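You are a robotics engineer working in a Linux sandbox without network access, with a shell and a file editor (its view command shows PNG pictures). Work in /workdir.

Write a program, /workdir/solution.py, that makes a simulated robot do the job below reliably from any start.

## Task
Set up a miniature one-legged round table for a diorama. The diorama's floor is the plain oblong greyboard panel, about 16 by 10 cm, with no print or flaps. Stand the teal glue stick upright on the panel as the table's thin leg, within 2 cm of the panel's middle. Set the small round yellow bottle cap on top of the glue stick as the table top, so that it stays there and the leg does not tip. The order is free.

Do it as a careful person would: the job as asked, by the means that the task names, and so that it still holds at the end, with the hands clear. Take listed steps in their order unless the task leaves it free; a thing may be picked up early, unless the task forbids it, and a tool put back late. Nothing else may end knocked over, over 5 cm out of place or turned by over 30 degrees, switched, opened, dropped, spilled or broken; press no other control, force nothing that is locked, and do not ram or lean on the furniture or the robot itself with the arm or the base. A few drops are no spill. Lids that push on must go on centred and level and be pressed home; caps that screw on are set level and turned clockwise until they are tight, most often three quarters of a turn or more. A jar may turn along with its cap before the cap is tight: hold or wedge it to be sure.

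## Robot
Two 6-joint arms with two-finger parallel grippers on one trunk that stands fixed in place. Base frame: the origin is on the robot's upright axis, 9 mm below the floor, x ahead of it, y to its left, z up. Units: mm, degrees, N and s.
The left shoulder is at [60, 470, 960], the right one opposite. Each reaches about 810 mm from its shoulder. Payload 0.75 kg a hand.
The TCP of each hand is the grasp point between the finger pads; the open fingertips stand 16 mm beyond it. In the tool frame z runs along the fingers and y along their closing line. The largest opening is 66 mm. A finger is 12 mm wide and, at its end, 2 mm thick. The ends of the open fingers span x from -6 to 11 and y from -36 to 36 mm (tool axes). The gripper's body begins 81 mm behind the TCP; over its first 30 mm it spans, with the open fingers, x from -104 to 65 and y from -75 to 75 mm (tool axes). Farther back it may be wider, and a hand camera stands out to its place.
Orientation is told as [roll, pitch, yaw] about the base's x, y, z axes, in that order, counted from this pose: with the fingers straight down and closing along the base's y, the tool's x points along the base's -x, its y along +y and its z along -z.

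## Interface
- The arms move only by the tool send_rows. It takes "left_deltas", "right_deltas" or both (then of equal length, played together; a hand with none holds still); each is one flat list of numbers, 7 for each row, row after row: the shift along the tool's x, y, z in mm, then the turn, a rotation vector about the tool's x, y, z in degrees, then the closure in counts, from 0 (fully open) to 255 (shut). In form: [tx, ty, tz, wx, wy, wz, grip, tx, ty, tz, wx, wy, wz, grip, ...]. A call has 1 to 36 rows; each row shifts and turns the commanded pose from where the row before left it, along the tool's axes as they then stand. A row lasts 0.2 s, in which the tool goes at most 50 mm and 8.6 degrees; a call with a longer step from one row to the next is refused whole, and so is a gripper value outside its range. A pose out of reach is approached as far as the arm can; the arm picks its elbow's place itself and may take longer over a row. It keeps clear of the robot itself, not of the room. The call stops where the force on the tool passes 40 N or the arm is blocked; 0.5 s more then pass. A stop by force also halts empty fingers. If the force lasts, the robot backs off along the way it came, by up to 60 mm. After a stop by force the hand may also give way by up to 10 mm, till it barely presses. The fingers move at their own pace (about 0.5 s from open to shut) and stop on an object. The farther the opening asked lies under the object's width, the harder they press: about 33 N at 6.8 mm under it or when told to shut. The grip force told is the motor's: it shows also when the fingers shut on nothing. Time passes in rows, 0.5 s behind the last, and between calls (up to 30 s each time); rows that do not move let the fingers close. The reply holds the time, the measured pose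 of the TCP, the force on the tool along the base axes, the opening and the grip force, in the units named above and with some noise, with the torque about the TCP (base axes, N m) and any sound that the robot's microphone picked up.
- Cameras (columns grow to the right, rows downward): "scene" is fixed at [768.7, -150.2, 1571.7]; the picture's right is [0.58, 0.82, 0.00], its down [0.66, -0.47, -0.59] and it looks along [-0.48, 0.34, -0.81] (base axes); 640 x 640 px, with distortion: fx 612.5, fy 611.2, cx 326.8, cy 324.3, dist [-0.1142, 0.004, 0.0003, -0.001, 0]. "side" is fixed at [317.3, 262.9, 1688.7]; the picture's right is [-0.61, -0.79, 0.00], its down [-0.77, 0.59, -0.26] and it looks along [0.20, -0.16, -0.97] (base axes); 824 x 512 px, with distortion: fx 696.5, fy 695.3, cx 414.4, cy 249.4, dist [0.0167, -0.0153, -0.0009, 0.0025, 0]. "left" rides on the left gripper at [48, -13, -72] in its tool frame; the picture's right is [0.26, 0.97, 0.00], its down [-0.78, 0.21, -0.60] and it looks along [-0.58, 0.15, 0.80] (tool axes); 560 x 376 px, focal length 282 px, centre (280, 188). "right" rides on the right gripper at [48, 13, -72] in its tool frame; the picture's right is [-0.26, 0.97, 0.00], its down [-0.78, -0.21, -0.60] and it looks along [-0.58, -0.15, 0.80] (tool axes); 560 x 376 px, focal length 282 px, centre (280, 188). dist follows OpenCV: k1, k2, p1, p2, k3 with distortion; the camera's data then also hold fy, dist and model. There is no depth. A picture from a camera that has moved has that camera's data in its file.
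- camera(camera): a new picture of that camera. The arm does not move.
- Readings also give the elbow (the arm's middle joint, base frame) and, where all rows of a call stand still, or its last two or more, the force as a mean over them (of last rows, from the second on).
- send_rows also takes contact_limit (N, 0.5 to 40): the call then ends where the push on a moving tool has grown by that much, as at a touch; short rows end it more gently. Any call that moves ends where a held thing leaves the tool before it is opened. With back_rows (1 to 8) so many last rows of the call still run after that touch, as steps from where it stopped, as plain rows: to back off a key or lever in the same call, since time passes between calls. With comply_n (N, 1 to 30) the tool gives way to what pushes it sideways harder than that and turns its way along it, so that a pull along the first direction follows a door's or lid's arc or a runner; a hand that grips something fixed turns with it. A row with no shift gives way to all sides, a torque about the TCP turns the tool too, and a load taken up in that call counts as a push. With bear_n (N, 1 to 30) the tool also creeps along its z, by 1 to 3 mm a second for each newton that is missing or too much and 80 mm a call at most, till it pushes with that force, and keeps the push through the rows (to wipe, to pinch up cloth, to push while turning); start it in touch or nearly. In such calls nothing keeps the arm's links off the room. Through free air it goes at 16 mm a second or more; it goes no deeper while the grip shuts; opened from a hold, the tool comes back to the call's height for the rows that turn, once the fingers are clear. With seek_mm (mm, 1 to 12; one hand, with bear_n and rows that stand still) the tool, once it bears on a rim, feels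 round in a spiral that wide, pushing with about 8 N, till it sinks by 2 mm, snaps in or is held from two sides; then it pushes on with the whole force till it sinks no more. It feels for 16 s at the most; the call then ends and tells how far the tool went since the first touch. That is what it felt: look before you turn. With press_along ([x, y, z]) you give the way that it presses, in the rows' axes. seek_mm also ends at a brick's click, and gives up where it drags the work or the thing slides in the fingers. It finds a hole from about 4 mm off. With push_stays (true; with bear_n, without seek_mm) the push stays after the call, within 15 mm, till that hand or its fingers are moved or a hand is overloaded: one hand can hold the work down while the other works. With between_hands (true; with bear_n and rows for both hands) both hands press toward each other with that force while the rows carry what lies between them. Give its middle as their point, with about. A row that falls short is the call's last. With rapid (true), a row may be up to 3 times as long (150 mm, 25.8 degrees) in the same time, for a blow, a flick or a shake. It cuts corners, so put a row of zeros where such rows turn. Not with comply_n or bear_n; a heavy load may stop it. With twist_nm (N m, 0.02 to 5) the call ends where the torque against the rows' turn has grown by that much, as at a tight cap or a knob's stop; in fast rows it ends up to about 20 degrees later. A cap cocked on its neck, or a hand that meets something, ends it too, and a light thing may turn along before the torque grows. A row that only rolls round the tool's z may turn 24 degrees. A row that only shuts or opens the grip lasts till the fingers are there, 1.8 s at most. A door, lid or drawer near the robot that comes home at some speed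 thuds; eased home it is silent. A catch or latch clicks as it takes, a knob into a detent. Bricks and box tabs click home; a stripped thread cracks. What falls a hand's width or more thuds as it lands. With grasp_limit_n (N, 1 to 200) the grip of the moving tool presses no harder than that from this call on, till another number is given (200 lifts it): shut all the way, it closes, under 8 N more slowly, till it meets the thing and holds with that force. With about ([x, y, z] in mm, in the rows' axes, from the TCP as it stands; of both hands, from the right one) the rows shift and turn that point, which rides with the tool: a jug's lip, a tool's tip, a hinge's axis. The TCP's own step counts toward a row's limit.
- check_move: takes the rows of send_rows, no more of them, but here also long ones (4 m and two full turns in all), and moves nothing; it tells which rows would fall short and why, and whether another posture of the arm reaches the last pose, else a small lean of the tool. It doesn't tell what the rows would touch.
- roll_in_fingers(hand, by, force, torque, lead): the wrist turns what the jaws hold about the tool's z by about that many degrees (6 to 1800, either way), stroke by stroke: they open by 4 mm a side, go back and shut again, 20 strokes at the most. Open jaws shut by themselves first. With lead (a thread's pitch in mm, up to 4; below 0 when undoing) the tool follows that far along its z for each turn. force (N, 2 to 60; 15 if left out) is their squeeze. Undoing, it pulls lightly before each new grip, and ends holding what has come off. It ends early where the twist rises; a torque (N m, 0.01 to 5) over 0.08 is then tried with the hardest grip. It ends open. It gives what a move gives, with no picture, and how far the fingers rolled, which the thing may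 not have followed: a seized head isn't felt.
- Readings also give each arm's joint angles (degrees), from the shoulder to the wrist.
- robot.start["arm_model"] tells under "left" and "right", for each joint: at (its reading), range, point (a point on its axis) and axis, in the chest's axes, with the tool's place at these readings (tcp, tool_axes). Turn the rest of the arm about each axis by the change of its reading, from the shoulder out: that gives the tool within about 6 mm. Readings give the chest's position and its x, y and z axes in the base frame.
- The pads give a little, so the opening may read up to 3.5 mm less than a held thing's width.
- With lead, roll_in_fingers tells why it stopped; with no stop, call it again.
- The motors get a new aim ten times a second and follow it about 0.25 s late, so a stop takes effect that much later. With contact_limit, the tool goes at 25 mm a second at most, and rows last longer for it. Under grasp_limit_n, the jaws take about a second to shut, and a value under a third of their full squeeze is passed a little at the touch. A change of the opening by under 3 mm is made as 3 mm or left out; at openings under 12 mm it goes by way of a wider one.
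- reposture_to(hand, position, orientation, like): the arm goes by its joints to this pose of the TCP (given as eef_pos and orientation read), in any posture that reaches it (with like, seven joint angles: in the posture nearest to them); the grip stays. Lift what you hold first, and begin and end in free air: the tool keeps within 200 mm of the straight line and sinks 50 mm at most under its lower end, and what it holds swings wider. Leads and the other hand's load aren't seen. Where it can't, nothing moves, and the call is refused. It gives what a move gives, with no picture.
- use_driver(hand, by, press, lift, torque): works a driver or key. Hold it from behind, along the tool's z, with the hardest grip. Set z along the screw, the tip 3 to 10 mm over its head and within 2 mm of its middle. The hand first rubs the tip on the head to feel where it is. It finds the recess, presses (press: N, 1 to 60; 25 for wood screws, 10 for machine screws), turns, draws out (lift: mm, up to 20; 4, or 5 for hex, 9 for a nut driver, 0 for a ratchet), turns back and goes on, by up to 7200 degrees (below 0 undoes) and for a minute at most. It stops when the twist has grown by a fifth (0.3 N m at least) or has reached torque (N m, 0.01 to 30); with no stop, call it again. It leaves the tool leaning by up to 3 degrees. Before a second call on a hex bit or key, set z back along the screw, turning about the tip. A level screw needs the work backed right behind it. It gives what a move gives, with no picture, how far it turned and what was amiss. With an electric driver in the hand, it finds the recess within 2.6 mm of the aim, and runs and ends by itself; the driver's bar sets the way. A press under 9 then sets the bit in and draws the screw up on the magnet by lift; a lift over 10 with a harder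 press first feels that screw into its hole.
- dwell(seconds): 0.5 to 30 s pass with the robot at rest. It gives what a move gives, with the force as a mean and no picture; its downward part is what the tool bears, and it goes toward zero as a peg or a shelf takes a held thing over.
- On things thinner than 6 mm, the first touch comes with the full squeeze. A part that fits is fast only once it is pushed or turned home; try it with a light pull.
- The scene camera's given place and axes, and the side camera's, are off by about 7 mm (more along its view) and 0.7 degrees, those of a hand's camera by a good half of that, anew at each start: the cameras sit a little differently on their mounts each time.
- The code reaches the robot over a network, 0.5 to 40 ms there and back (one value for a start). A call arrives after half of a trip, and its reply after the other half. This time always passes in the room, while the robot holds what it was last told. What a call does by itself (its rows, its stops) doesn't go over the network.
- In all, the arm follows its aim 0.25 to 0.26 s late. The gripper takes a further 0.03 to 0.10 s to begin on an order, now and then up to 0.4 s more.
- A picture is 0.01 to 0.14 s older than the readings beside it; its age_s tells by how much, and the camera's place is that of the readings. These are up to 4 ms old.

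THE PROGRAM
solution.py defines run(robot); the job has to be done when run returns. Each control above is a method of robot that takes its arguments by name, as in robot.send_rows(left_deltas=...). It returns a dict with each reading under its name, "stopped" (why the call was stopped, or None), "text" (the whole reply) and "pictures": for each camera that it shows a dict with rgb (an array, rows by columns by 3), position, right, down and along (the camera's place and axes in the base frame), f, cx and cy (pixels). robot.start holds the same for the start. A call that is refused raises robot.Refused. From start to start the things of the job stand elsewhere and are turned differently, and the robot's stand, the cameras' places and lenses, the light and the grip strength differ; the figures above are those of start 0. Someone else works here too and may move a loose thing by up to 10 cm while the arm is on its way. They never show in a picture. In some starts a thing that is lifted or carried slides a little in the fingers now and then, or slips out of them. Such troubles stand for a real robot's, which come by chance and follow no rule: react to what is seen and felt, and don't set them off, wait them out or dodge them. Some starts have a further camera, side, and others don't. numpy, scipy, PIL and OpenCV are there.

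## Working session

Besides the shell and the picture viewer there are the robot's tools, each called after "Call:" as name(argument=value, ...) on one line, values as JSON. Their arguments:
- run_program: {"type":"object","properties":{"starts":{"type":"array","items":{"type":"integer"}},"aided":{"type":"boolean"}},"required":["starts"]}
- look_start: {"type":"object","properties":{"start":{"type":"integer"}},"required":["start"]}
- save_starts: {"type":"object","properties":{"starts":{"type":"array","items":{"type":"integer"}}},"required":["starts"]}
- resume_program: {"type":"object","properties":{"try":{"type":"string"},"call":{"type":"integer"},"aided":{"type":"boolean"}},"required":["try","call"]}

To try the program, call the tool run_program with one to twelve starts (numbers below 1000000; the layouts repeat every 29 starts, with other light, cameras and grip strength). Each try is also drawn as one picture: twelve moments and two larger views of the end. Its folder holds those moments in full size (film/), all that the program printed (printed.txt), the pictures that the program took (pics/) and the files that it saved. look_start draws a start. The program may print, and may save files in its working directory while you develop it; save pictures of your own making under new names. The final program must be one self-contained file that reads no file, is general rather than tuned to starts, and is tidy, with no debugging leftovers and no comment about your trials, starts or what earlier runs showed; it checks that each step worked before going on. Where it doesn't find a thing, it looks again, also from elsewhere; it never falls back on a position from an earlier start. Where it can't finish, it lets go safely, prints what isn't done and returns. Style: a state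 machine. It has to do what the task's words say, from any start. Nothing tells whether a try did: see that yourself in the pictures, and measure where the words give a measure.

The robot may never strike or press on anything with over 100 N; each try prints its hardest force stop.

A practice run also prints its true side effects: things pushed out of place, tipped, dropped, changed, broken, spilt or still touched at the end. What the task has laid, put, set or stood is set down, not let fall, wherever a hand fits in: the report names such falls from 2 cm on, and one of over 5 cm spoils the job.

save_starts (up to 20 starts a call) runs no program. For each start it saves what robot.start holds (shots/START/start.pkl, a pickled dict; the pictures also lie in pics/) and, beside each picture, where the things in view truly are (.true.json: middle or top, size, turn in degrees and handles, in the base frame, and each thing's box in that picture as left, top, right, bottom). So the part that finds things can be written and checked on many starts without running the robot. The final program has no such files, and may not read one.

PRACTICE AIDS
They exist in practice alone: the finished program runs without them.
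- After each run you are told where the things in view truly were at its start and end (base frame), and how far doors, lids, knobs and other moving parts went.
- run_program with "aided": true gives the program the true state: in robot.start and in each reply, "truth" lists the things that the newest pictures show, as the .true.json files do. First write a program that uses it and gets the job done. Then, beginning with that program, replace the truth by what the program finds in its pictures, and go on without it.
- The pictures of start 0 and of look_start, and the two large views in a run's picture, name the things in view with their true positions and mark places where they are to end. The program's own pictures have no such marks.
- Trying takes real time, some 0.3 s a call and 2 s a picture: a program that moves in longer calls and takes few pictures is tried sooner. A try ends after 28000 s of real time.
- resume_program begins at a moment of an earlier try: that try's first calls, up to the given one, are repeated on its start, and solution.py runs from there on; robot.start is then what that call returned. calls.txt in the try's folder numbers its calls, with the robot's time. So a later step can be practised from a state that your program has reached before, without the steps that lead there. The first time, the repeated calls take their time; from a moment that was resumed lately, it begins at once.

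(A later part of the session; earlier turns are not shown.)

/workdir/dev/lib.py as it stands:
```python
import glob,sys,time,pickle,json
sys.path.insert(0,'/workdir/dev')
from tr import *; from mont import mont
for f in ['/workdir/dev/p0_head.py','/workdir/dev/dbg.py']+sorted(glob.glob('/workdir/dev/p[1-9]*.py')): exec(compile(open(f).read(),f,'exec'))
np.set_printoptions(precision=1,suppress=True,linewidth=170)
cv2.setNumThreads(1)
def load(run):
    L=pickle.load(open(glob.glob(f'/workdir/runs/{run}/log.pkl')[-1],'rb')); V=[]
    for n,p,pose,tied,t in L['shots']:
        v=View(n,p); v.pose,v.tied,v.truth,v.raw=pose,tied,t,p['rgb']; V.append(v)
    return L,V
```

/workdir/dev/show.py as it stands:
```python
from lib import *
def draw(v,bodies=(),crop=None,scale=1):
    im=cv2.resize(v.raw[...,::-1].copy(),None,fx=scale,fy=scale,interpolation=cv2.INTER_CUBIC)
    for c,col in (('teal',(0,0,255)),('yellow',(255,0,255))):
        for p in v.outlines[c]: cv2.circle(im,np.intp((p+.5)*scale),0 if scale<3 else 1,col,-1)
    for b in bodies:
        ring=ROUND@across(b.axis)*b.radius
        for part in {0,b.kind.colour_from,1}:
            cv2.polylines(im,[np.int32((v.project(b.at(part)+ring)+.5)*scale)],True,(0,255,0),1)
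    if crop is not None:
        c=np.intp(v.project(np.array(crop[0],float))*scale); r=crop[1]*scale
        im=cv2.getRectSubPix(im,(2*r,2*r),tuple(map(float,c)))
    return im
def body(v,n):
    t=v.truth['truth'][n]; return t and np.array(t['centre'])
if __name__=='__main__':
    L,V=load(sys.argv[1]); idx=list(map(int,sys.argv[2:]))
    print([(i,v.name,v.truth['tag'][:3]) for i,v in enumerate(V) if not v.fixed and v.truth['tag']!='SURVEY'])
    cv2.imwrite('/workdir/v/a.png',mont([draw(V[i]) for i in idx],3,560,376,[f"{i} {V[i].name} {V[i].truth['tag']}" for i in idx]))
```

View /tmp/chk602103b.png

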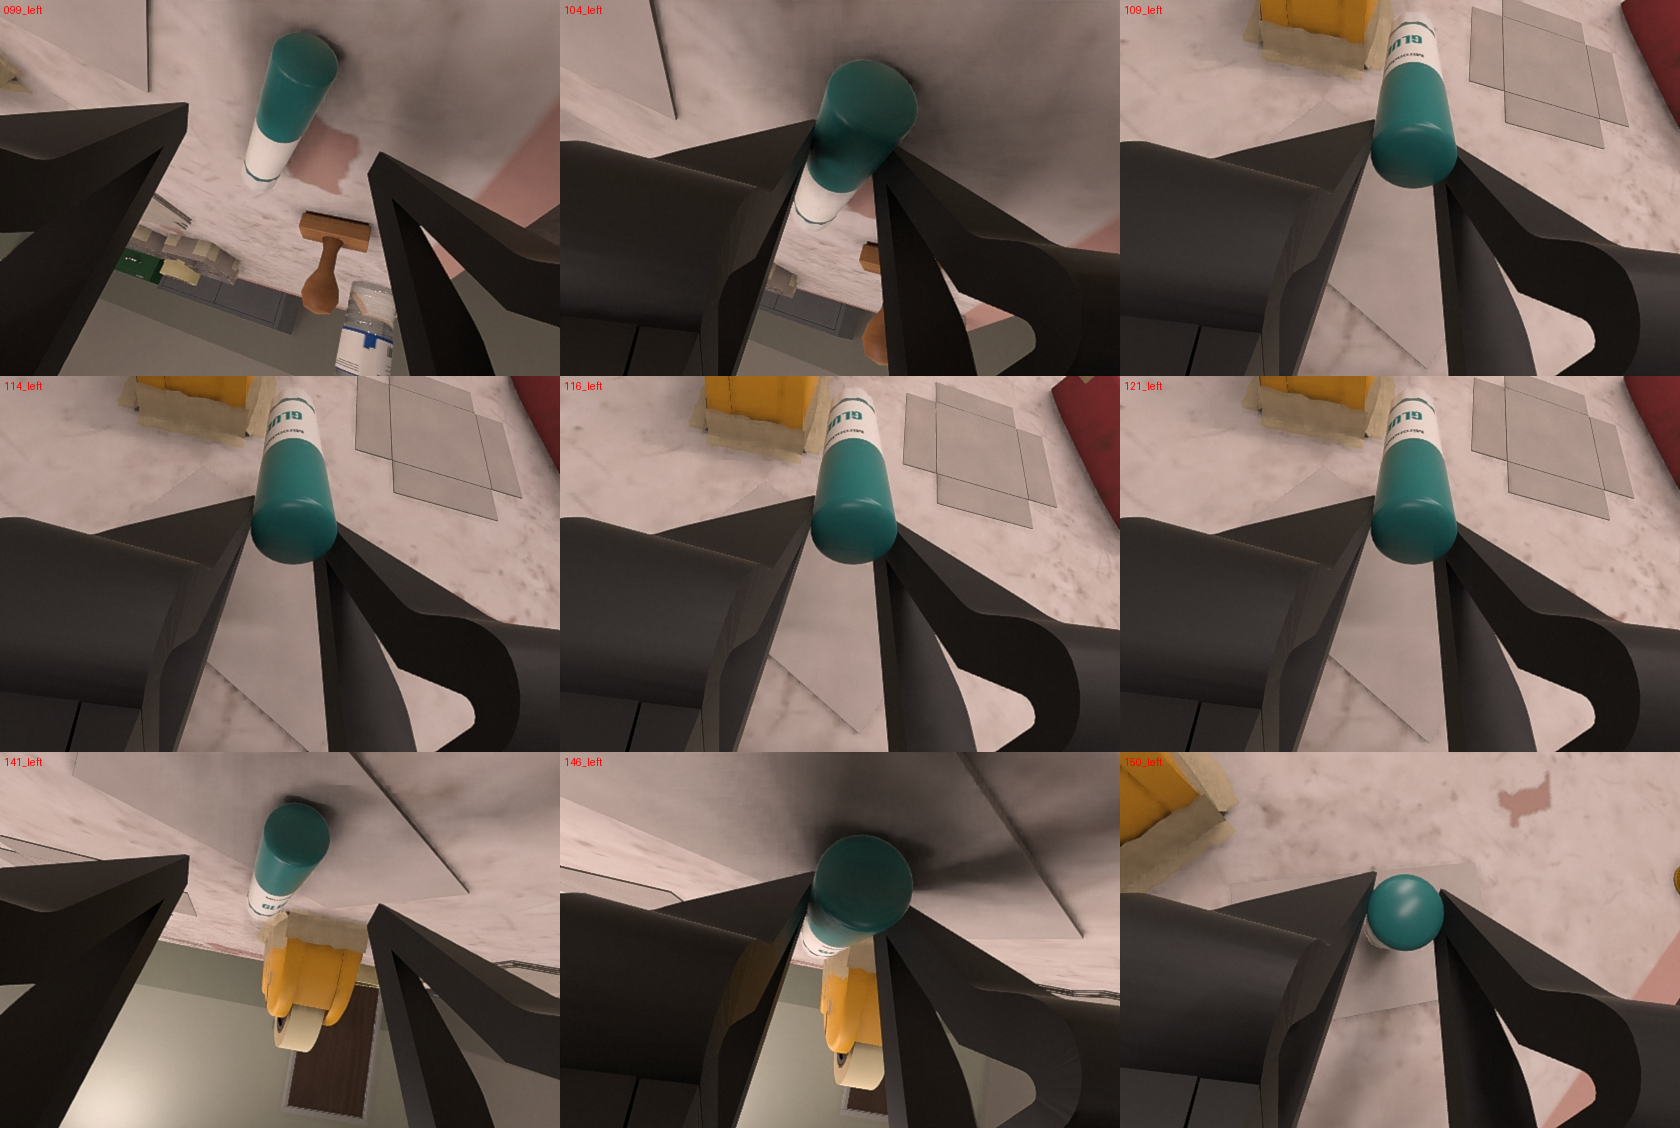

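```bash
cd /workdir && cat dev/dbg.py; echo ------; cat dev/replay.py; echo ------; cat dev/held2.py; echo -----; grep -n "DBG" dev/p[0-6]_*.py; ls runs | sed 's/_start.*//' | sort | uniq -c | tr '\n' ' '; du -sh runs; nproc; df -h /workdir /tmp | cat
```

```text
import time, pickle, traceback  #DBG
LAGS, SHOTS, TAG, TRUTH, LINES = [], [], [''], {}, []  #DBG
def dbg(*a):  #DBG
    LINES.append(' '.join(str(np.round(x, 1).tolist() if isinstance(x, (np.ndarray, float, np.floating)) else x) for x in a))  #DBG
def note_shot(job, view, reply):  #DBG
    TRUTH.update({t['name']: t for t in reply.get('truth') or []})  #DBG
    arm = job.arms.get(view.name)  #DBG
    SHOTS.append((view, reply['pictures'][view.name], dict(truth={n: TRUTH.get(n) for n in ('lid', 'glue stick', 'greyboard panel')}, tag=TAG[0], then=view.pose, mount=arm and arm.mount, joints=arm and arm.joints, gap=arm and arm.gap)))  #DBG
    if not view.fixed or not view.tied: dbg('   view', len(SHOTS) - 1, view.name, view.tied, view.info, job.bench.height, arm.offsets if arm else '')  #DBG
def versus(b, views=()):  #DBG
    if b is None: return None  #DBG
    t = TRUTH.get('lid' if b.kind is CAP else 'glue stick')  #DBG
    r = lambda x: np.round(x, 1).tolist()  #DBG
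    return f"{r(b.middle)} tilt {r(b.tilt)} d {r(2 * b.radius)} h {r(b.height)} sup {r([b.support(v) for v in views])}" + (f" ERR {r(b.middle - t['centre'])} true tilt {t['tilt']} {t['size']}" if t else '')  #DBG
def true_offset():  #DBG
    return np.subtract(TRUTH['lid']['centre'], TRUTH['glue stick']['centre']) if 'lid' in TRUTH and 'glue stick' in TRUTH else None  #DBG
def debug_run(job):  #DBG
    try: job.run()  #DBG
    finally:  #DBG
        open('debug.txt', 'w').write('\n'.join(LINES) + '\n')  #DBG
        pickle.dump(dict(height=job.bench.height, lags=LAGS, shots=[(v.name, p, v.pose, v.tied, t) for v, p, t in SHOTS]), open('log.pkl', 'wb'))  #DBG
def rss():  #DBG
    import resource; return '%d MB' % (resource.getrusage(resource.RUSAGE_SELF).ru_maxrss // 1024)  #DBG
------
from lib import *
L,V=load(sys.argv[1]); B=Bench(800.); last={}
for i,(s,w) in enumerate(zip(L['shots'],V)):
    v=View(s[0],s[1]); step=inverse(last[v.name])@w.pose if v.name in last and not v.fixed else np.eye(4); last[v.name]=w.pose
    t=time.process_time(); B.add(v,step); t=time.process_time()-t
    if t>2.5: print(i,v.name,t)
    if i>int(sys.argv[2]): break
------
from show import *
ims=[];lab=[]
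for run in sys.argv[1:]:
    L,V=load(run)
    idx=[i for i,v in enumerate(V) if not v.fixed and 28<v.truth['gap']<35]
    i0=idx[0]; k=max(i for i in range(i0) if V[i].truth['tag'] not in('SURVEY','APPROACH'))+1
    cap=find_cylinder(Cylinder(CAP,np.zeros(3),UP,CAP.radius,CAP.height),V[k:k+4],L['height']).fit_resting(V[k:i0],6)
    print(run,'size %.2f %.2f'%(2*cap.radius,cap.height))
    P=lambda v:v.pose@inverse(V[i0].truth['mount'])
    h=replace(cap,size_doubt=.004).fit([V[i0]],4*np.eye(3),[],10.).moved(inverse(P(V[i0])))
    R=P(V[i0])[:3,:3]; s=unit(R[:,1]*[1,1,0]); F=np.array([np.cross(s,UP),s,UP])@R
    for i in idx[:7]:
        p=P(V[i]); o=[]
        for reach in (12,2.5):
            b=h.moved(p).fit([V[i]],(p[:3,:3]*[4,1,4]).T,(p[:3,:3]*[.5,4,.5]).T,reach); r=b.moved(inverse(p))
            o.append(f"{F@(r.foot-h.foot)} {turn_of(swing_between(h.axis,r.axis))[1]:.1f} s{b.support(V[i]):.2f}")
        print('  ',i,' | '.join(o),'s0 %.2f'%h.moved(p).support(V[i]))
        if hasattr(b,'traced') and i in (idx[0],idx[2]):
            v=V[i]; v.outlines['yellow']=b.traced(v); ims.append(cv2.resize(draw(v,crop=(b.middle,75),scale=3),(300,300),interpolation=cv2.INTER_AREA)); lab.append(run+' %d'%i)
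if ims: cv2.imwrite('/workdir/v/a.png',mont(ims,4,300,300,lab))
-----
dev/p1_arm.py:93:        self.reply = reply  #DBG
dev/p1_arm.py:132:        dbg('   mount', self.side, shift, length((tips[1] - tips[0])[::2]))  #DBG
dev/p1_arm.py:150:            dbg('STOP', reply['stopped'])  #DBG
dev/p1_arm.py:161:            dbg('REFUSED reposture')  #DBG
dev/p1_arm.py:195:        LAGS.append((self.side, self.joints, self.tension * 1, last + lead - self.joints, last - self.joints, True))  #DBG
dev/p1_arm.py:211:        dbg('   move', self.side, goals[-1][:3, 3], 'miss', self.pose[:3, 3] - goals[-1][:3, 3], turn_of(self.pose @ inverse(goals[-1])), 'F', np.linalg.norm(self.reply[self.side + '_ft_force']), 'q', self.joints.round())  #DBG
dev/p1_arm.py:233:            dbg('   creep', miss * np.sign(angles), carry(self.pose, point)[2] - target[2])  #DBG
dev/p1_arm.py:247:            dbg('   lower', now - height, stalled)  #DBG
dev/p2_view.py:40:        self.info = []  #DBG
dev/p2_view.py:269:        view.info = [(self.views.index(t.views[1]), t.agreeing(self.height), len(t.rays)) for t in ties]  #DBG
dev/p3_things.py:227:        dbg('   refit', np.array(merits) * 10)  #DBG
dev/p4_panel.py:108:    dbg('  panel', WORK_LOW + middle, yaw, half * 2, 'true', TRUTH.get('greyboard panel', {}).get('centre'), 'merit %.2f' % merit)  #DBG
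dev/p5_plan.py:150:        dbg('  direct', costs[0].min(), len(stops))  #DBG
dev/p5_plan.py:151:        dbg('  plan', thing.kind.name, costs.min(), arm.side, '%g@%g' % (grip % len(self.SLANTS) * 7.5 - 150, part), here[grip], 'to', targets[target] and (targets[target].middle.round().tolist(), round(bearing(targets[target].axis))), target == 0)  #DBG
dev/p5_plan.py:178:        dbg('   route lift', lifts.max(), lifts[0], lifts[-1])  #DBG
dev/p6_job.py:63:            dbg(state.name, '%.0f s' % time.process_time(), rss()); TAG[0] = state.name  #DBG
dev/p6_job.py:79:        note_shot(self, view, reply)  #DBG
dev/p6_job.py:170:        dbg('   held', self.held.middle, self.held.axis * 57.3, 'tilt', self.held.moved(pose).tilt, np.array([self.held.moved(pose).support(v) for v in views]), 'gap', self.errand.arm.gap, versus(self.held.moved(pose)))  #DBG
dev/p6_job.py:201:        dbg('  stick', versus(stick, self.views), '\n  cap', versus(cap, self.views))  #DBG
dev/p6_job.py:218:        dbg('  verdict', off_middle, cap.middle - stick.top, cap.tilt)  #DBG
dev/p6_job.py:250:            dbg('  close', versus(thing, self.views))  #DBG
dev/p6_job.py:263:        dbg('   gripped', arm.gap, (arm.pose - pose)[:3, 3])  #DBG
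dev/p6_job.py:266:        dbg('   in hand', self.held.middle, versus(thing, self.views[-1:]))  #DBG
dev/p6_job.py:302:            dbg('  stick', versus(stick, views))  #DBG
dev/p6_job.py:326:        dbg('   set', (arm.pose - pose)[:3, 3])  #DBG
dev/p6_job.py:335:        dbg('  stick', versus(stick, self.sidelong + views), 'cap-stick', self.held.moved(arm.pose).middle - stick.middle, 'true', true_offset())  #DBG
dev/p6_job.py:345:        dbg('  tap', carry(arm.pose, self.held.foot) - stick.top, 'purchase', self.purchase(), 'q', arm.joints.round())  #DBG
dev/p6_job.py:348:        dbg('  seated', cap.foot - stick.top, cap.tilt, 'true', true_offset())  #DBG
dev/p6_job.py:393:    return debug_run(Job(robot))  #DBG
      6 019       8 020       6 021       6 022      12 023      12 024      10 025       1 026      12 027       1 028      12 029      12 030      12 031       4 032      12 033 5.8G	runs
2
Filesystem      Size  Used Avail Use% Mounted on
/dev/vda        252G   11G   71G  13% /
/dev/vda        252G   11G   71G  13% /
```

```bash
cd /workdir && sed -n '1,60p;130,500p' solution.py
```

```text
"""Stand the glue stick on the greyboard panel and set the bottle cap on top of it.

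The arms' readings are some degrees off, so every hand picture is tied to the other
pictures by the speckle of the bench top; that gives the hand's true pose.  The things
are measured in the same pictures, and a state machine (class Job) does the work.

Units are mm and degrees.  A pose is a 4 x 4 matrix in the base frame.
"""
import contextlib
import itertools
from dataclasses import dataclass, replace
from enum import Enum, auto
from functools import cached_property
from operator import itemgetter

import cv2
import numpy as np
from scipy import ndimage
from scipy.optimize import least_squares
from scipy.spatial.transform import Rotation
from scipy.stats import siegelslopes

UP = np.array([0.0, 0.0, 1.0])
FINGERS_DOWN = np.diag([-1.0, 1.0, -1.0])
FULL_GAP = 66.0
TIP_BEYOND_TCP = 16.0


class Setback(Exception):
    """A step did not work out; the job has to look again."""


# ------------------------------------------------------------------ geometry

def unit(vector):
    vector = np.asarray(vector, float)
    return vector / np.maximum(np.linalg.norm(vector, axis=-1, keepdims=True), 1e-9)


def length(vector):
    return float(np.linalg.norm(vector))


def heading(degrees):
    """The level unit vector at this angle from the base's x axis."""
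    return np.array([np.cos(np.radians(degrees)), np.sin(np.radians(degrees)), 0.0])


def bearing(vector):
    return float(np.degrees(np.arctan2(vector[1], vector[0])))


def turn(rotation_vector):
    return cv2.Rodrigues(np.radians(np.asarray(rotation_vector, float)))[0]


def turn_of(matrix):
    return Rotation.from_matrix(matrix[:3, :3]).as_rotvec(degrees=True)



    def pose(self, joints):
        _, wrist, forearm = self.links(joints)
        axes = forearm @ Rotation.from_euler("ZYZ", joints[3:], degrees=True).as_matrix()
        return make_pose(wrist + self.hand * axes[:, 2], axes)

    def joints(self, pose):
        """The elbow-up joints for a pose or poses; the elbow comes out straight if it is too far."""
        x, y, z = (pose[..., :3, 3] - self.hand * pose[..., :3, 2] - self.shoulder).T
        cosine = (x * x + y * y + z * z - self.upper ** 2 - self.fore ** 2) / (2 * self.upper * self.fore)
        bend = np.arccos(np.clip(cosine, -1, 1))
        lift = np.arctan2(np.hypot(x, y), z) - np.arctan2(
            self.fore * np.sin(bend), self.upper + self.fore * np.cos(bend))
        waist = np.arctan2(y, x)
        forearm = self.link_axes(*np.degrees([waist, lift + bend]))
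        tool_x, tool_y, tool_z = (forearm.swapaxes(-1, -2) @ pose[..., :3, :3]).T
        return np.degrees([waist, lift, bend, np.arctan2(tool_z[1], tool_z[0]),
                           np.arccos(np.clip(tool_z[2], -1, 1)), np.arctan2(tool_y[2], -tool_x[2])]).T

    def spare(self, joints):
        """Degrees left to the nearest joint limit."""
        return np.minimum(joints - self.low, self.high - joints).min(axis=-1)

    def limited(self, joints):
        return np.clip(joints, self.low + 2, self.high - 2)

    def within_reach(self, pose):
        """The pose, changed as far as the arm's length and the joints' limits demand."""
        wrist = pose[:3, 3] - self.hand * pose[:3, 2] - self.shoulder
        pose = shifted(pose, unit(wrist) * min(0.96 * (self.upper + self.fore) - length(wrist), 0))
        return self.pose(self.limited(self.joints(pose)))


class Arm:
    """Moves one hand to true poses, leading each joint by what sag and friction hold back."""

    # Leads in degrees, while a joint turns back and while it turns forward.
    FRICTION_LEADS = np.array([[-0.2, 0.06, -0.7, -0.15, -0.3, -0.3], [0.13, 0.32, 0.1, 0.19, 0.2, 0.1]])
    LEADS_PER_MM_OF_REACH = np.outer([-0.0057, -0.0013], SHOULDER)
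    TIP_CORNER = np.array([8.5, 0.0, 14.7])     # midway between the corners that the camera sees
    ROWS_PER_CALL = 36
    LARGEST_MISS = 11.0

    def __init__(self, robot, side):
        self.robot, self.side = robot, side
        self.kinematics = Kinematics(robot.start["arm_model"][side], robot.start["chest position"])
        self.take_readings(robot.start)
        self.commanded = self.read_pose
        self.closure = 0.0
        self.tension = np.zeros(6)      # -1, 1: on the verge of turning back, forward; 0: at ease
        self.offsets = np.zeros(6)      # the true joint angles less the read ones
        self.mount = np.eye(4)          # the camera in the tool frame
        self.mount_shift = np.zeros(3)  # its true place less the told one
        self.backdrop = 0.0             # each pixel at its brightest, so only the fingers are dark
        self.sighting = None            # the camera's last view, with the joints as then read

    def take_readings(self, reply):
        axes = Rotation.from_euler("xyz", reply[self.side + "_orientation"], degrees=True)
        self.read_pose = make_pose(reply[self.side + "_eef_pos"], axes.as_matrix() @ FINGERS_DOWN)
        self.joints = self.kinematics.joints(self.read_pose)
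        self.posture = [float(angle) for angle in reply[self.side + "_joint angles"]]
        self.gap = reply[self.side + "_finger_gap"]

    @property
    def pose(self):
        return self.kinematics.pose(self.joints + self.offsets)

    def joints_for(self, pose):
        return self.kinematics.joints(pose) - self.offsets

    def note_view(self, view):
        """Take in a new view of this hand's camera; gives the camera's move since the last."""
        step = np.eye(4)
        if self.sighting:
            step = inverse(self.sighting[0].pose) @ self.pose @ self.mount
        self.sighting = view, self.joints
        told = inverse(self.read_pose) @ view.told
        if self.gap > FULL_GAP - 1:
            self.backdrop = np.maximum(self.backdrop, view.soft.max(axis=2))
            self.find_mount(view, told)
        self.mount = shifted(told, self.mount_shift)
        return step

    def find_mount(self, view, told):
        """Reckon the camera's true place on the hand from where it shows the open fingertips."""
        rays = []
        for side in (-0.5, 0.5):
            corner = carry(inverse(told), self.TIP_CORNER + [0, side * self.gap, 0])
            near = np.intp(corner[:2] / corner[2] * view.focal + view.centre)
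            window = cv2.circle(np.zeros_like(view.pale), near, 60, 1, -1)
            labels = cv2.connectedComponents(window * (self.backdrop < 0.5))[1]
            finger = np.bincount(labels[near[1]:].ravel(), minlength=2)[1:].argmax() + 1
            pixels = np.r_[np.argwhere(labels == finger)[:, ::-1], [[0, 9999]]]
            pixel = pixels[np.argmin(pixels @ [side, 1])]
            rays.append(told[:3, :3] @ np.r_[(pixel - view.centre) / view.focal, 1])
        rays = np.array([ray / length(ray[::2]) for ray in rays])
        tips = told[:3, 3] + rays * self.gap / max(rays[1, 1] - rays[0, 1], 0.1)
        shift = self.TIP_CORNER - tips.mean(axis=0)
        if length((tips[1] - tips[0])[::2]) < 1.6 and length(shift) < 20:
            self.mount_shift = shift

    def correct_offsets(self):
        """Make the joint offsets agree with where the last view was truly taken from."""
        if not self.sighting:
            return
        view, joints = self.sighting
        undo = self.mount @ inverse(view.pose)

        def misfit(offsets):
            error = undo @ self.kinematics.pose(joints + offsets)
            return np.r_[error[:3, 3] / 0.02, turn_of(error) / 0.01, offsets / 2]
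        self.offsets = least_squares(misfit, self.offsets, method="lm").x

    def accept(self, reply):
        self.take_readings(reply)
        if reply["stopped"] or "out of reach" in reply["text"]:
            self.commanded = self.read_pose
            raise Setback("the %s arm was stopped (%s)" % (self.side, reply["stopped"] or "out of reach"))

    def rise_afresh(self, rise):
        """Go straight up to a pose given outright, so that the commanded pose is known again."""
        pose = self.kinematics.within_reach(shifted(self.read_pose, UP * rise))
        angles = Rotation.from_matrix(pose[:3, :3] @ FINGERS_DOWN).as_euler("xyz", degrees=True)
        try:
            reply = self.robot.reposture_to(hand=self.side, position=pose[:3, 3].tolist(),
                                            orientation=angles.tolist(), like=self.posture)
        except self.robot.Refused:
            return self.send([pose])
        self.commanded = pose
        self.accept(reply)

    def send(self, poses, **options):
        """Play commanded poses, each in one row where the limits of a row allow it."""
        rows = []
        for goal in poses:
            for pose in between(self.commanded, goal, 48, 8.3):
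                step = inverse(self.commanded) @ pose
                rows.append([*step[:3, 3], *turn_of(step), self.closure])
                self.commanded = pose
        for first in range(0, len(rows), self.ROWS_PER_CALL):
            deltas = np.ravel(rows[first:first + self.ROWS_PER_CALL]).tolist()
            self.accept(self.robot.send_rows(**{self.side + "_deltas": deltas}, **options))

    def leads(self, joints):
        reach = length((self.kinematics.links(joints)[1] - self.kinematics.shoulder)[:2])
        return self.FRICTION_LEADS + self.LEADS_PER_MM_OF_REACH * reach

    def follow(self, path):
        """Go through joint sets, one a row."""
        last = self.joints
        lead, poses = self.kinematics.joints(self.commanded) - last, []
        if self.kinematics.spare(path).min() < min(self.kinematics.spare(last), 0) - 6:
            raise Setback("the way is out of the %s arm's reach" % self.side)
        for joints in self.kinematics.limited(path):
            step, last = joints - last, joints
            share = np.clip(np.abs(step) / 0.15, 0, 1)
            lead += share * (np.choose(step > 0, self.leads(joints)) - lead)
            self.tension += share * (np.sign(step) - self.tension)
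            poses.append(self.kinematics.pose(joints + lead))
        self.send(poses + poses[-1:])
        if length((self.read_pose - self.kinematics.pose(path[-1]))[:3, 3]) > self.LARGEST_MISS:
            raise Setback("the %s hand did not arrive" % self.side)

    def nudge(self, angles, tension):
        """Turn joints by small angles, and take up or let off their friction as tension says."""
        change = angles + (tension - self.tension) * np.diff(self.leads(self.joints), axis=0)[0] * 0.4
        self.tension = np.array(tension, float)
        self.send([self.kinematics.pose(self.kinematics.joints(self.commanded) + change)])

    def move(self, *goals, step=25.0):
        """Go in straight lines through true poses, step mm a row."""
        poses = [self.pose]
        for goal in goals:
            poses += between(poses[-1], goal, step, 7.0)
        self.follow([self.joints_for(pose) for pose in poses[1:]])

    def sweep_to(self, goal):
        """Poses on the straight way to the goal, turning as the joints' limits allow."""
        first, last = self.joints + self.offsets, self.kinematics.joints(goal)
        count = 2 + int(max(length((goal - self.pose)[:3, 3]) / 22, np.abs(last - first).max() / 6))
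        way = zip(np.linspace(self.pose[:3, 3], goal[:3, 3], count), np.linspace(first, last, count))
        return [self.kinematics.within_reach(make_pose(position, self.kinematics.pose(joints)[:3, :3]))
                for position, joints in way]

    def levers(self, point):
        """How far a point of the tool goes for a degree of the waist, shoulder and elbow."""
        places = [carry(self.kinematics.pose(self.joints + self.offsets + step), point)
                  for step in np.eye(6)[:3] * 0.01]
        return (places - carry(self.pose, point)).T / 0.01

    def line_up(self, point, target):
        """Creep with waist and elbow until the shoulder alone can take a point to the target."""
        for _ in range(24):
            levers = self.levers(point)
            angles = np.linalg.solve(levers, target - carry(self.pose, point)) * [1, 0, 1]
            miss = np.abs(angles) * np.linalg.norm(levers[:2], axis=0)
            ways = np.pad(np.sign(angles) * (miss > 0.42), (0, 3))
            if not ways.any() and (self.tension == SHOULDER).all():
                break
            self.nudge(ways * np.pad(0.5 * np.abs(angles), (0, 3)).clip(0.04, 0.25), ways + SHOULDER)

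    def lower(self, point, height):
        """Sink a point of the tool by the shoulder alone, to this height or until it is held up."""
        step, stalled = 1.5, -3.0       # the shoulder's friction takes up the first millimetres
        now = carry(self.pose, point)[2]
        while now > height + step / 2 and stalled < 4.0:
            self.nudge(SHOULDER * step / -self.levers(point)[2, 1], SHOULDER)
            before, now = now, carry(self.pose, point)[2]
            stalled = 0.0 if before - now > 0.7 * step else stalled + step - (before - now)

    def aim_gap(self, gap):
        """Let the fingers go to this opening along with the next move."""
        self.closure = 255.0 * (1 - min(gap, FULL_GAP) / FULL_GAP)

    def set_gap(self, gap, force=200.0):
        """Move the fingers, with the joints first eased so that the jolt cannot shift them."""
        self.nudge(0, np.zeros(6))
        self.aim_gap(gap)
        self.send([self.commanded] * 4, grasp_limit_n=force)


# ------------------------------------------------------------------ pictures and the bench

def blur(image, sigma):
    return cv2.GaussianBlur(image, (0, 0), sigma)


def disc(radius):
    return cv2.getStructuringElement(cv2.MORPH_ELLIPSE, (2 * radius + 1, 2 * radius + 1))


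def sample(image, pixels):
    """The image's values at a two-dimensional array of (column, row) places; 0 outside."""
    return cv2.remap(image, pixels.astype(np.float32), None, cv2.INTER_LINEAR)


def level_grid(low, high, cell, height):
    x, y = np.mgrid[low[0]:high[0]:cell, low[1]:high[1]:cell]
    return np.dstack([x, y, np.full_like(x, height)])


class View:
    """One picture, its colours scaled to the bench's white, and its camera's pose."""

    def __init__(self, name, picture):
        self.name = name
        self.fixed = name not in ("left", "right")
        axes = np.array([picture["right"], picture["down"], picture["along"]], float).T
        self.told = make_pose(picture["position"], Rotation.from_matrix(axes).as_matrix())
        self.pose = self.told
        self.focal = np.array([picture["f"], picture.get("fy", picture["f"])], float)
        self.centre = np.array([picture["cx"], picture["cy"]], float) - 0.5
        self.distortion = np.array(picture.get("dist", [0] * 5), float)
        self.rgb = np.asarray(picture["rgb"], np.uint8)
        grey = self.rgb.mean(axis=2)
        self.white = np.float32(np.median(self.rgb[grey >= 0.7 * np.percentile(grey, 95)], axis=0).clip(1))
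        pale = self.soft.min(axis=2) > np.maximum(0.33, 0.5 * self.soft.max(axis=2))
        self.pale = cv2.erode(np.uint8(pale) * np.uint8(255), disc(3))
        self.outlines = {"teal": self.outline("teal", 0), "yellow": self.outline("yellow", 2)}
        self.tied = False

    def colours(self, sigma):
        return blur(self.rgb / self.white, sigma)

    def grey(self):
        return cv2.transform(np.float32(self.rgb), 1 / (3 * self.white[None]))

    @cached_property
    def soft(self):
        return self.colours(1.0)

    @cached_property
    def masks(self):
        red, green, blue = cv2.split(self.soft)
        cool = np.minimum(green, blue) * (blue < 1.45 * green)
        teal = cool > 1.3 * red + 0.03
        teal = ndimage.binary_propagation(teal, mask=teal | (cool > 1.15 * red + 0.022) & (red < 0.5))
        yellow = (blue < 0.7 * green - 0.025) & (green > 0.74 * red) & (green < 1.1 * red)
        yellow = ndimage.binary_fill_holes(yellow) & (blue < 0.92 * green)      # with its glare
        dark = (np.max([red, green, blue], axis=0) < 0.3) & ~teal & ~yellow
        return {"teal": np.uint8(teal), "yellow": np.uint8(yellow), "dark": np.uint8(dark)}

    def free_memory(self):
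        """Drop the large images that can be worked out again."""
        for name in ("soft", "masks"):
            vars(self).pop(name, None)

    def outline(self, colour, lacking):
        """Exact edge points of one colour's patches, left out where something may hide them."""
        mask = cv2.morphologyEx(self.masks[colour], cv2.MORPH_CLOSE, disc(1))
        contours = cv2.findContours(mask, cv2.RETR_EXTERNAL, cv2.CHAIN_APPROX_NONE)[0]
        points = np.concatenate([[[0, 0]]] + [c[:, 0] for c in contours if len(c) > 12])
        slope_down, slope_right = np.gradient(blur(np.float32(mask), 1.5))
        outward = -unit(np.dstack([slope_right, slope_down])[points[:, 1], points[:, 0]])
        offsets = np.arange(-4, 5.1, 0.5)
        lines = points[:, None] + offsets[:, None] * outward[:, None]
        profile = sample(self.soft[..., lacking].copy(), lines)
        rise = np.maximum(profile[:, 2:] - profile[:, :-2], 0)
        peak = np.maximum(rise - 0.6 * rise.max(axis=1, keepdims=True), 1e-9)
        points = points + outward * (peak @ offsets[1:-1] / peak.sum(axis=1))[:, None]
        hiding = self.masks["yellow"] if self.fixed else self.masks["yellow"] | self.masks["dark"]
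        clear = sample(1 - hiding, lines[:, -3:]).all(axis=1)
        return points[clear & (rise.max(axis=1) > 0.02)]

    def colour_steps(self, points, outward, reach, colour):
        """The one strongest step on each short line that leads out of a colour, where there is one."""
        offsets = np.arange(-reach, reach, 0.5)
        lines = points[:, None] + offsets[:, None] * outward[:, None]
        profile = sample(self.soft, lines) @ [[0.3, 0.5], [0.3, 0.5], [0.6, -1]]    # light, tint
        steps = np.linalg.norm(profile[:, 2:] - profile[:, :-2], axis=2)
        peak = np.maximum(steps - 0.75 * steps.max(axis=1, keepdims=True), 1e-9)
        found = peak @ offsets[1:-1] / peak.sum(axis=1)
        single = peak @ offsets[1:-1] ** 2 / peak.sum(axis=1) - found ** 2 < 1.0
        inside = sample(self.masks[colour], lines - reach * outward[:, None]).any(axis=1)
        clear = self.fixed | sample(1 - self.masks["dark"], lines[:, -3:]).all(axis=1)
        return (points + outward * found[:, None])[single & inside & clear & (steps.max(axis=1) > 0.04)]

    def patches(self, colour):
        """The middle and the area of each patch of one colour."""
        _, _, stats, middles = cv2.connectedComponentsWithStats(self.masks[colour])
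        return [(m, area) for m, area in zip(middles[1:], stats[1:, cv2.CC_STAT_AREA]) if area >= 30]

    def marked(self, colour, points):
        return sample(self.masks[colour], self.project(np.reshape(points, (1, -1, 3))))[0] > 0

    @property
    def eye(self):
        return self.pose[:3, 3]

    def project(self, points):
        local = (points - self.eye) @ self.pose[:3, :3]
        depth = np.maximum(local[..., 2], 1e-3)
        x, y = local[..., 0] / depth, local[..., 1] / depth
        if self.distortion.any():
            k1, k2, p1, p2, k3 = self.distortion
            x, y = np.clip(x, -3, 3), np.clip(y, -3, 3)
            r2 = np.minimum(x * x + y * y, 1.2)
            gain = 1 + r2 * (k1 + r2 * (k2 + r2 * k3))
            x, y = (x * gain + 2 * p1 * x * y + p2 * (r2 + 2 * x * x),
                    y * gain + 2 * p2 * x * y + p1 * (r2 + 2 * y * y))
        return np.clip(np.stack([x, y], axis=-1) * self.focal + self.centre, -9999, 9999)

    def shows(self, points, margin=0):
        pixels = self.project(points)
        return ((pixels >= margin) & (pixels <= np.array(self.pale.shape[::-1]) - 1 - margin)).all(-1)

    def rays(self, pixels):
        """Unit directions in the base frame through these pixels."""
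        flat = ((np.asarray(pixels, float) - self.centre) / self.focal).reshape(-1, 1, 2)
        flat = cv2.undistortPoints(flat, np.eye(3), self.distortion)[:, 0]
        return unit(np.c_[flat, np.ones(len(flat))]) @ self.pose[:3, :3].T

    def at_height(self, pixels, height):
        rays = self.rays(pixels)
        return self.eye + rays * ((height - self.eye[2]) / np.minimum(rays[:, 2:], -0.02))

    def grain(self, points):
        """About how many mm of a level surface one pixel covers at these points."""
        offset = points - self.eye
        slant = np.linalg.norm(offset, axis=-1) / np.maximum(-offset[..., 2], 1)
        return np.abs(offset @ self.pose[:3, 2]) / self.focal[0] * slant ** 0.75

    def bench_points(self, height):
        """A loose raster of the points where this picture may show the bench top."""
        rows, columns = np.nonzero(self.pale[::12, ::12])
        pixels = np.r_[np.c_[columns, rows] * 12, [self.centre]]
        points = self.at_height(pixels, height)
        return points[self.grain(points) < 4.0]

    def speckle(self, grid, cell, contrast=0.025):
        """The fine pattern of the pale surfaces on a level grid, and where it is valid."""
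```

```bash
cd /workdir && sed -n '1145,1270p;1311,1376p;1395,1456p' solution.py
```

```text
# ------------------------------------------------------------------ choosing grips and ways

PAD = np.array([2.5, 0.0, 9.0])     # midway between the fingers' ends, in the tool frame
FINGER_PLAY = 18.0                  # how much wider than a thing the fingers open around it
SPINS = np.array([turn([0, 0, spin]) for spin in range(0, 360, 10)])


def hand_points(gap):
    """Points all over the fingers (their ends first), the gripper and the wrist."""
    fingers = [(PAD[0] + x * (6 + 14 * up), y * (gap / 2 + outer * (3 + 39 * up)), TIP_BEYOND_TCP - 97 * up)
               for up in np.linspace(0, 1, 7) for x in (-1, 1) for y in (-1, 1) for outer in (0, 1)]
    slices = ((-81, -104, 65, 75), (-111, -104, 65, 75), (-145, -104, 45, 45), (-180, -40, 40, 40),
              (-215, -40, 40, 40))
    return np.array(fingers + [
        (x, y, z) for z, back, front, half in slices
        for x in np.linspace(back, front, (front - back) // 28 + 1)
        for y in np.linspace(-half, half, half // 14 + 1)])


def hand_turns(axis, held_axis):
    """Tool axes, all round, that give a thing held along held_axis this axis in the room."""
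    side = unit(np.cross(held_axis, [0, 1, 0]))
    grip = np.stack([np.cross(side, held_axis), side, held_axis], axis=-2)
    return np.array([*across(axis), axis]).T @ SPINS @ grip[..., None, :, :]


def grip_pose(thing, part, axes):
    """The tool's pose on a resting thing, the fingertips just clear of what it rests on."""
    position = thing.at(part) - axes @ PAD
    tips = (position[..., 2] + axes[..., 2, :] @ [PAD[0], 0, TIP_BEYOND_TCP]
            - np.abs(axes[..., 2, :2]) @ [6, thing.radius + FINGER_PLAY / 2 + 2])
    position[..., 2] += np.maximum(thing.lowest + 2.5 - tips, 0)
    return make_pose(position, axes)


def backed_off(pose, rise):
    """The pose drawn back along the fingers until it is about so much higher."""
    shift = -pose[..., :3, 2] * rise / np.maximum(-pose[..., 2:3, 2], 0.75)
    shift[..., 2] = rise
    return shifted(pose, shift)


def excess(*amounts):
    return (np.maximum(amounts, 0) ** 2).sum(axis=0)


@dataclass(frozen=True)
class Errand:
    """One pick and place."""
    arm: Arm
    thing: Cylinder
    part: float         # of the thing's height, where it is gripped
    axes: np.ndarray    # of the tool at the pick
    goal: Cylinder
    final: bool         # False: the thing is only put where it can be taken better
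    cost: float


class Planner:
    """Weighs hand poses by reach, by the camera's view and by room to the other things."""

    HOVER = 70.0
    DETOUR_COST = 4.0
    SLANTS = np.array([turn([0, slant, 0]) @ -UP for slant in np.arange(-150, 151, 7.5)])

    def __init__(self, arms, clutter, bystanders, failures):
        self.arms, self.clutter, self.failures = arms, clutter, failures
        relief = clutter.relief(bystanders)
        self.wide_tops = cv2.dilate(relief, disc(7))
        self.shells = [(cv2.erode(relief, disc(2)), 25.0), (relief, 10.0), (cv2.dilate(relief, disc(2)), 5.0),
                       (cv2.dilate(relief, disc(4)) + 5, 1.5), (self.wide_tops + 10, 0.7)]
        self.points = hand_points(48.0)

    @staticmethod
    def arm_points(arm, poses, tool_points):
        """The hand's and the forearm's points; all but the fingertips with room to spare below."""
        elbow, wrist, forearm = arm.kinematics.links(arm.kinematics.joints(poses))
        line, side = np.linspace(wrist, elbow, 10, axis=1) - UP * 50, 20 * forearm[:, None, :, 1]
        hand = tool_points @ poses[:, :3, :3].swapaxes(1, 2) + poses[:, None, :3, 3]
        hand[..., 2] -= (-0.25 * tool_points[:, 2]).clip(0, 15)
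        return np.concatenate([hand, line + side, line - side], axis=1)

    @staticmethod
    def strain(arm, poses):
        joints = arm.joints_for(poses)
        _, _, bend, roll, pitch, spin = joints.T
        strain = excess((60 - bend) / 15, (32 - pitch) / 12, (abs(roll) - 30) / 45, abs(spin) / 220)
        return np.where(arm.kinematics.spare(joints) < 7, np.inf, strain)

    def costs(self, arm, poses):
        costs = self.strain(arm, poses) + 0.3 * self.strain(arm, backed_off(poses, self.HOVER))
        costs[poses[:, 2, 2] > -0.3] = np.inf
        able = costs < np.inf
        if able.any():
            costs[able] += self.hindrance(arm, poses[able])
        return costs

    def hindrance(self, arm, poses):
        points = self.arm_points(arm, poses, self.points)
        body_room = points[:, np.flatnonzero(self.points[:, 2] < -80), 2].min(axis=1) - self.clutter.level
        other = next(other for other in self.arms if other is not arm)
        hand_room = np.linalg.norm(points - carry(other.pose, [0, 0, -80]), axis=2).min(axis=1)
        gaze = np.degrees(np.arccos(-(poses @ arm.mount)[:, 2, 2].clip(-1, 1)))
        costs = 1 + poses[:, 2, 2] + excess((11 - body_room) / 4, (200 - hand_room) / 25,
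                                            (gaze - 45) / 28, abs(poses[:, 2, 1]) / 0.16)
        cells = self.clutter.cells(points)
        for shell, weight in self.shells:
            depths = (shell[cells] - points[..., 2]) * (shell[cells] > self.clutter.level + 11)
            costs += weight * np.sqrt(np.sqrt(((depths / 20).clip(0, 1) ** 4).sum(axis=1)))
        for failed in self.failures:
            alike = (failed.axes * poses[:, :3, :3]).sum(axis=(1, 2)) > 2.85
            costs += 1.5 * alike * (failed.arm is arm)
        return costs

    def grips(self, thing):
        """For each arm, place on the thing and slant in the fingers: the least cost and its axes."""
        axes = hand_turns(thing.axis, self.SLANTS)
        level = (np.abs(axes[..., 2, 1]) < 0.2) & (axes[..., 2, 2] < 0)
        parts = thing.kind.grip_parts
        costs = np.full((len(parts), len(self.arms), *level.shape), np.inf)
        for table, part in zip(costs, parts if thing.lying else parts[:1]):
            table[:, level] = [self.costs(arm, grip_pose(thing, part, axes[level])) for arm in self.arms]
        best_axes = axes[np.arange(len(axes)), costs.argmin(axis=-1)]
        return costs.min(axis=-1).ravel(), best_axes.reshape(-1, 3, 3)

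    def route(self, arm, goal, held=None):
        """Poses from the hand to the goal, raised over whatever stands in between."""
        points = hand_points(arm.gap)
        if held:
            rim = held.radius * ROUND[::9] @ across(held.axis)
            points = np.r_[points, held.foot + rim, held.middle + rim, held.top + rim]
        way = np.array(arm.sweep_to(goal))
        places = self.arm_points(arm, way, points)
        lifts = (self.wide_tops[self.clutter.cells(places)] + 25 - places[..., 2]).max(axis=1).clip(0)
        lifts = np.minimum(np.maximum.accumulate(lifts), np.maximum.accumulate(lifts[::-1])[::-1])
        return [arm.kinematics.within_reach(pose) for pose in shifted(way, np.outer(lifts, UP))] + [goal]


# ------------------------------------------------------------------ the job

class State(Enum):
    BEGIN = auto()      # take in the first pictures and raise the hands
    SURVEY = auto()     # put the older pictures by and start looking afresh
    LOOK = auto()       # from the next lookout, find the panel, the stick and the cap
    DECIDE = auto()     # check what is done and plan the next errand
    APPROACH = auto()   # hover over the thing and measure it from close by
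    GRASP = auto()      # take it and lift it
    CARRY = auto()      # bring it over its goal
    ALIGN = auto()      # see how it is held and where its goal is now
    SET_DOWN = auto()   # lower it onto the panel or the bench
    SEAT_CAP = auto()   # lower the cap over the stick's top
    RELEASE = auto()    # let go and draw back
    RECOVER = auto()    # get clear after a setback
    GIVE_UP = auto()    # let go safely and tell what is left
    END = auto()


class Job:
    """The state machine.  Each state's method gives the next state or raises a Setback."""

    CAMERAS = ("scene", "left", "right", "side")
    # Where the hands look from: x, y of the left hand, height over the bench, inward yaw, lean.
    LOOKOUTS = ((290, 320, 310, 45, 17), (300, 170, 330, 0, 8), (340, 400, 330, 10, 15),
                (400, 200, 300, 20, 10))
    BENCH_GUESS = 800.0     # first guess of the bench's height, which the pictures then give
    LEG_LEEWAY = 12.0       # from the panel's middle; the rest of the 2 cm is for measuring errors
    LEVEL_CAP = 12.0        # a cap that tilts more is caught on its rim
    CARRY_GAP = 28.0        # under a held thing that hovers over its goal
    AWKWARD_COST = 8.0      # an errand that costs more is worth another look first
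    MOST_ERRANDS = 14
    MOST_SETBACKS = 12
    MOST_CARRIES = 8        # within one errand
    MOST_BALKS = 7          # of the cap's rim on the stick, within one errand

    def __init__(self, robot):
        self.robot = robot
        # Besides steps that fail and calls that are refused: pictures that cannot be evaluated.
        self.troubles = (Setback, robot.Refused, ValueError, IndexError, cv2.error)
        self.arms = {side: Arm(robot, side) for side in ("left", "right")}
        self.cameras = [name for name in self.CAMERAS if name in robot.start["pictures"]]
        self.bench = Bench(self.BENCH_GUESS)
        self.things = {kind: Cylinder(kind, np.zeros(3), UP, kind.radius, kind.height)
                       for kind in (STICK, CAP)}
        self.views = []         # the pictures since the last survey began
        self.sidelong = []      # the holding hand's view of the stick past the cap
        self.panel = self.clutter = self.errand = None
        self.held = None        # the thing in the fingers, in the tool frame
        self.stick_in_doubt = False     # out of sight under the cap, so to be seen from aside once more
        self.failures = []
        self.looks = self.errands = self.setbacks = self.carries = self.balks = 0

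    def take_in(self, name, reply):
        view, level = View(name, reply["pictures"][name]), self.bench.height
        self.bench.add(view, np.eye(4) if view.fixed else self.arms[name].note_view(view))
        self.follow_bench(self.bench.height - level)
        for arm in self.arms.values():
            arm.correct_offsets()
        return view

    def follow_bench(self, rise):
        """Let all that rests on the bench go along with a correction of its measured height."""
        self.things = {kind: raised(thing, rise) for kind, thing in self.things.items()}
        self.panel = raised(self.panel, rise)
        if self.clutter:
            self.clutter.level += rise
        if self.errand:
            self.errand = replace(self.errand, goal=raised(self.errand.goal, rise))

    def look(self, *names):
        """New views of these cameras, as far as their true poses could be found."""
        for view in self.bench.views:
            view.free_memory()
        views = [self.take_in(name, self.robot.camera(camera=name)) for name in names]
        views = [view for view in views if view.tied]
        self.views += views
        return views

    def look_all(self):
        """New views of all cameras, that of the working hand first."""
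        return self.look(*sorted(self.cameras, key=lambda name: name != self.errand.arm.side))

    def planner(self, moving=None):
        bystanders = [thing for kind, thing in self.things.items() if kind is not moving]
        return Planner(list(self.arms.values()), self.clutter, bystanders, self.failures)

    def take_lookout(self, arm, lookout):
        x, y, height, yaw, lean = lookout
        sign = 1 if arm.side == "left" else -1
        position, yaw = np.array([x, sign * y, self.bench.height + height]), -sign * yaw
        if self.panel and lookout is self.LOOKOUTS[0]:
            yaw = bearing(self.panel.middle - position)
        goal = make_pose(position, hand_axes(yaw, lean))
        if length((goal - arm.pose)[:3, 3]) > 25 or length(turn_of(goal @ inverse(arm.pose))) > 8:
            arm.move(*(self.planner().route(arm, goal) if self.clutter else arm.sweep_to(goal)))

    def cap_on(self, stick):
        """The cap if it is seen on this stick's top, else None."""
        if not stick or stick.lying:
            return None
        cap = replace(self.things[CAP], middle=stick.top, axis=UP).fit_perched(self.views)
        return cap if cap.borne_out(self.views) and length(cap.middle - stick.top) < 15 else None

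    def find_things(self):
        """The stick and the cap; None for one that is not found."""
        stick = self.things[STICK]
        cap = self.panel and self.cap_on(stick)
        if cap:     # then little of the stick's teal end is left to see
            return stick.stood_at(stick.foot).fit_resting(self.views), cap
        stick = find_cylinder(stick, self.views, self.bench.height)
        return stick, self.cap_on(stick) or find_cylinder(self.things[CAP], self.views, self.bench.height)

    def onto_panel(self, thing, panel):
```

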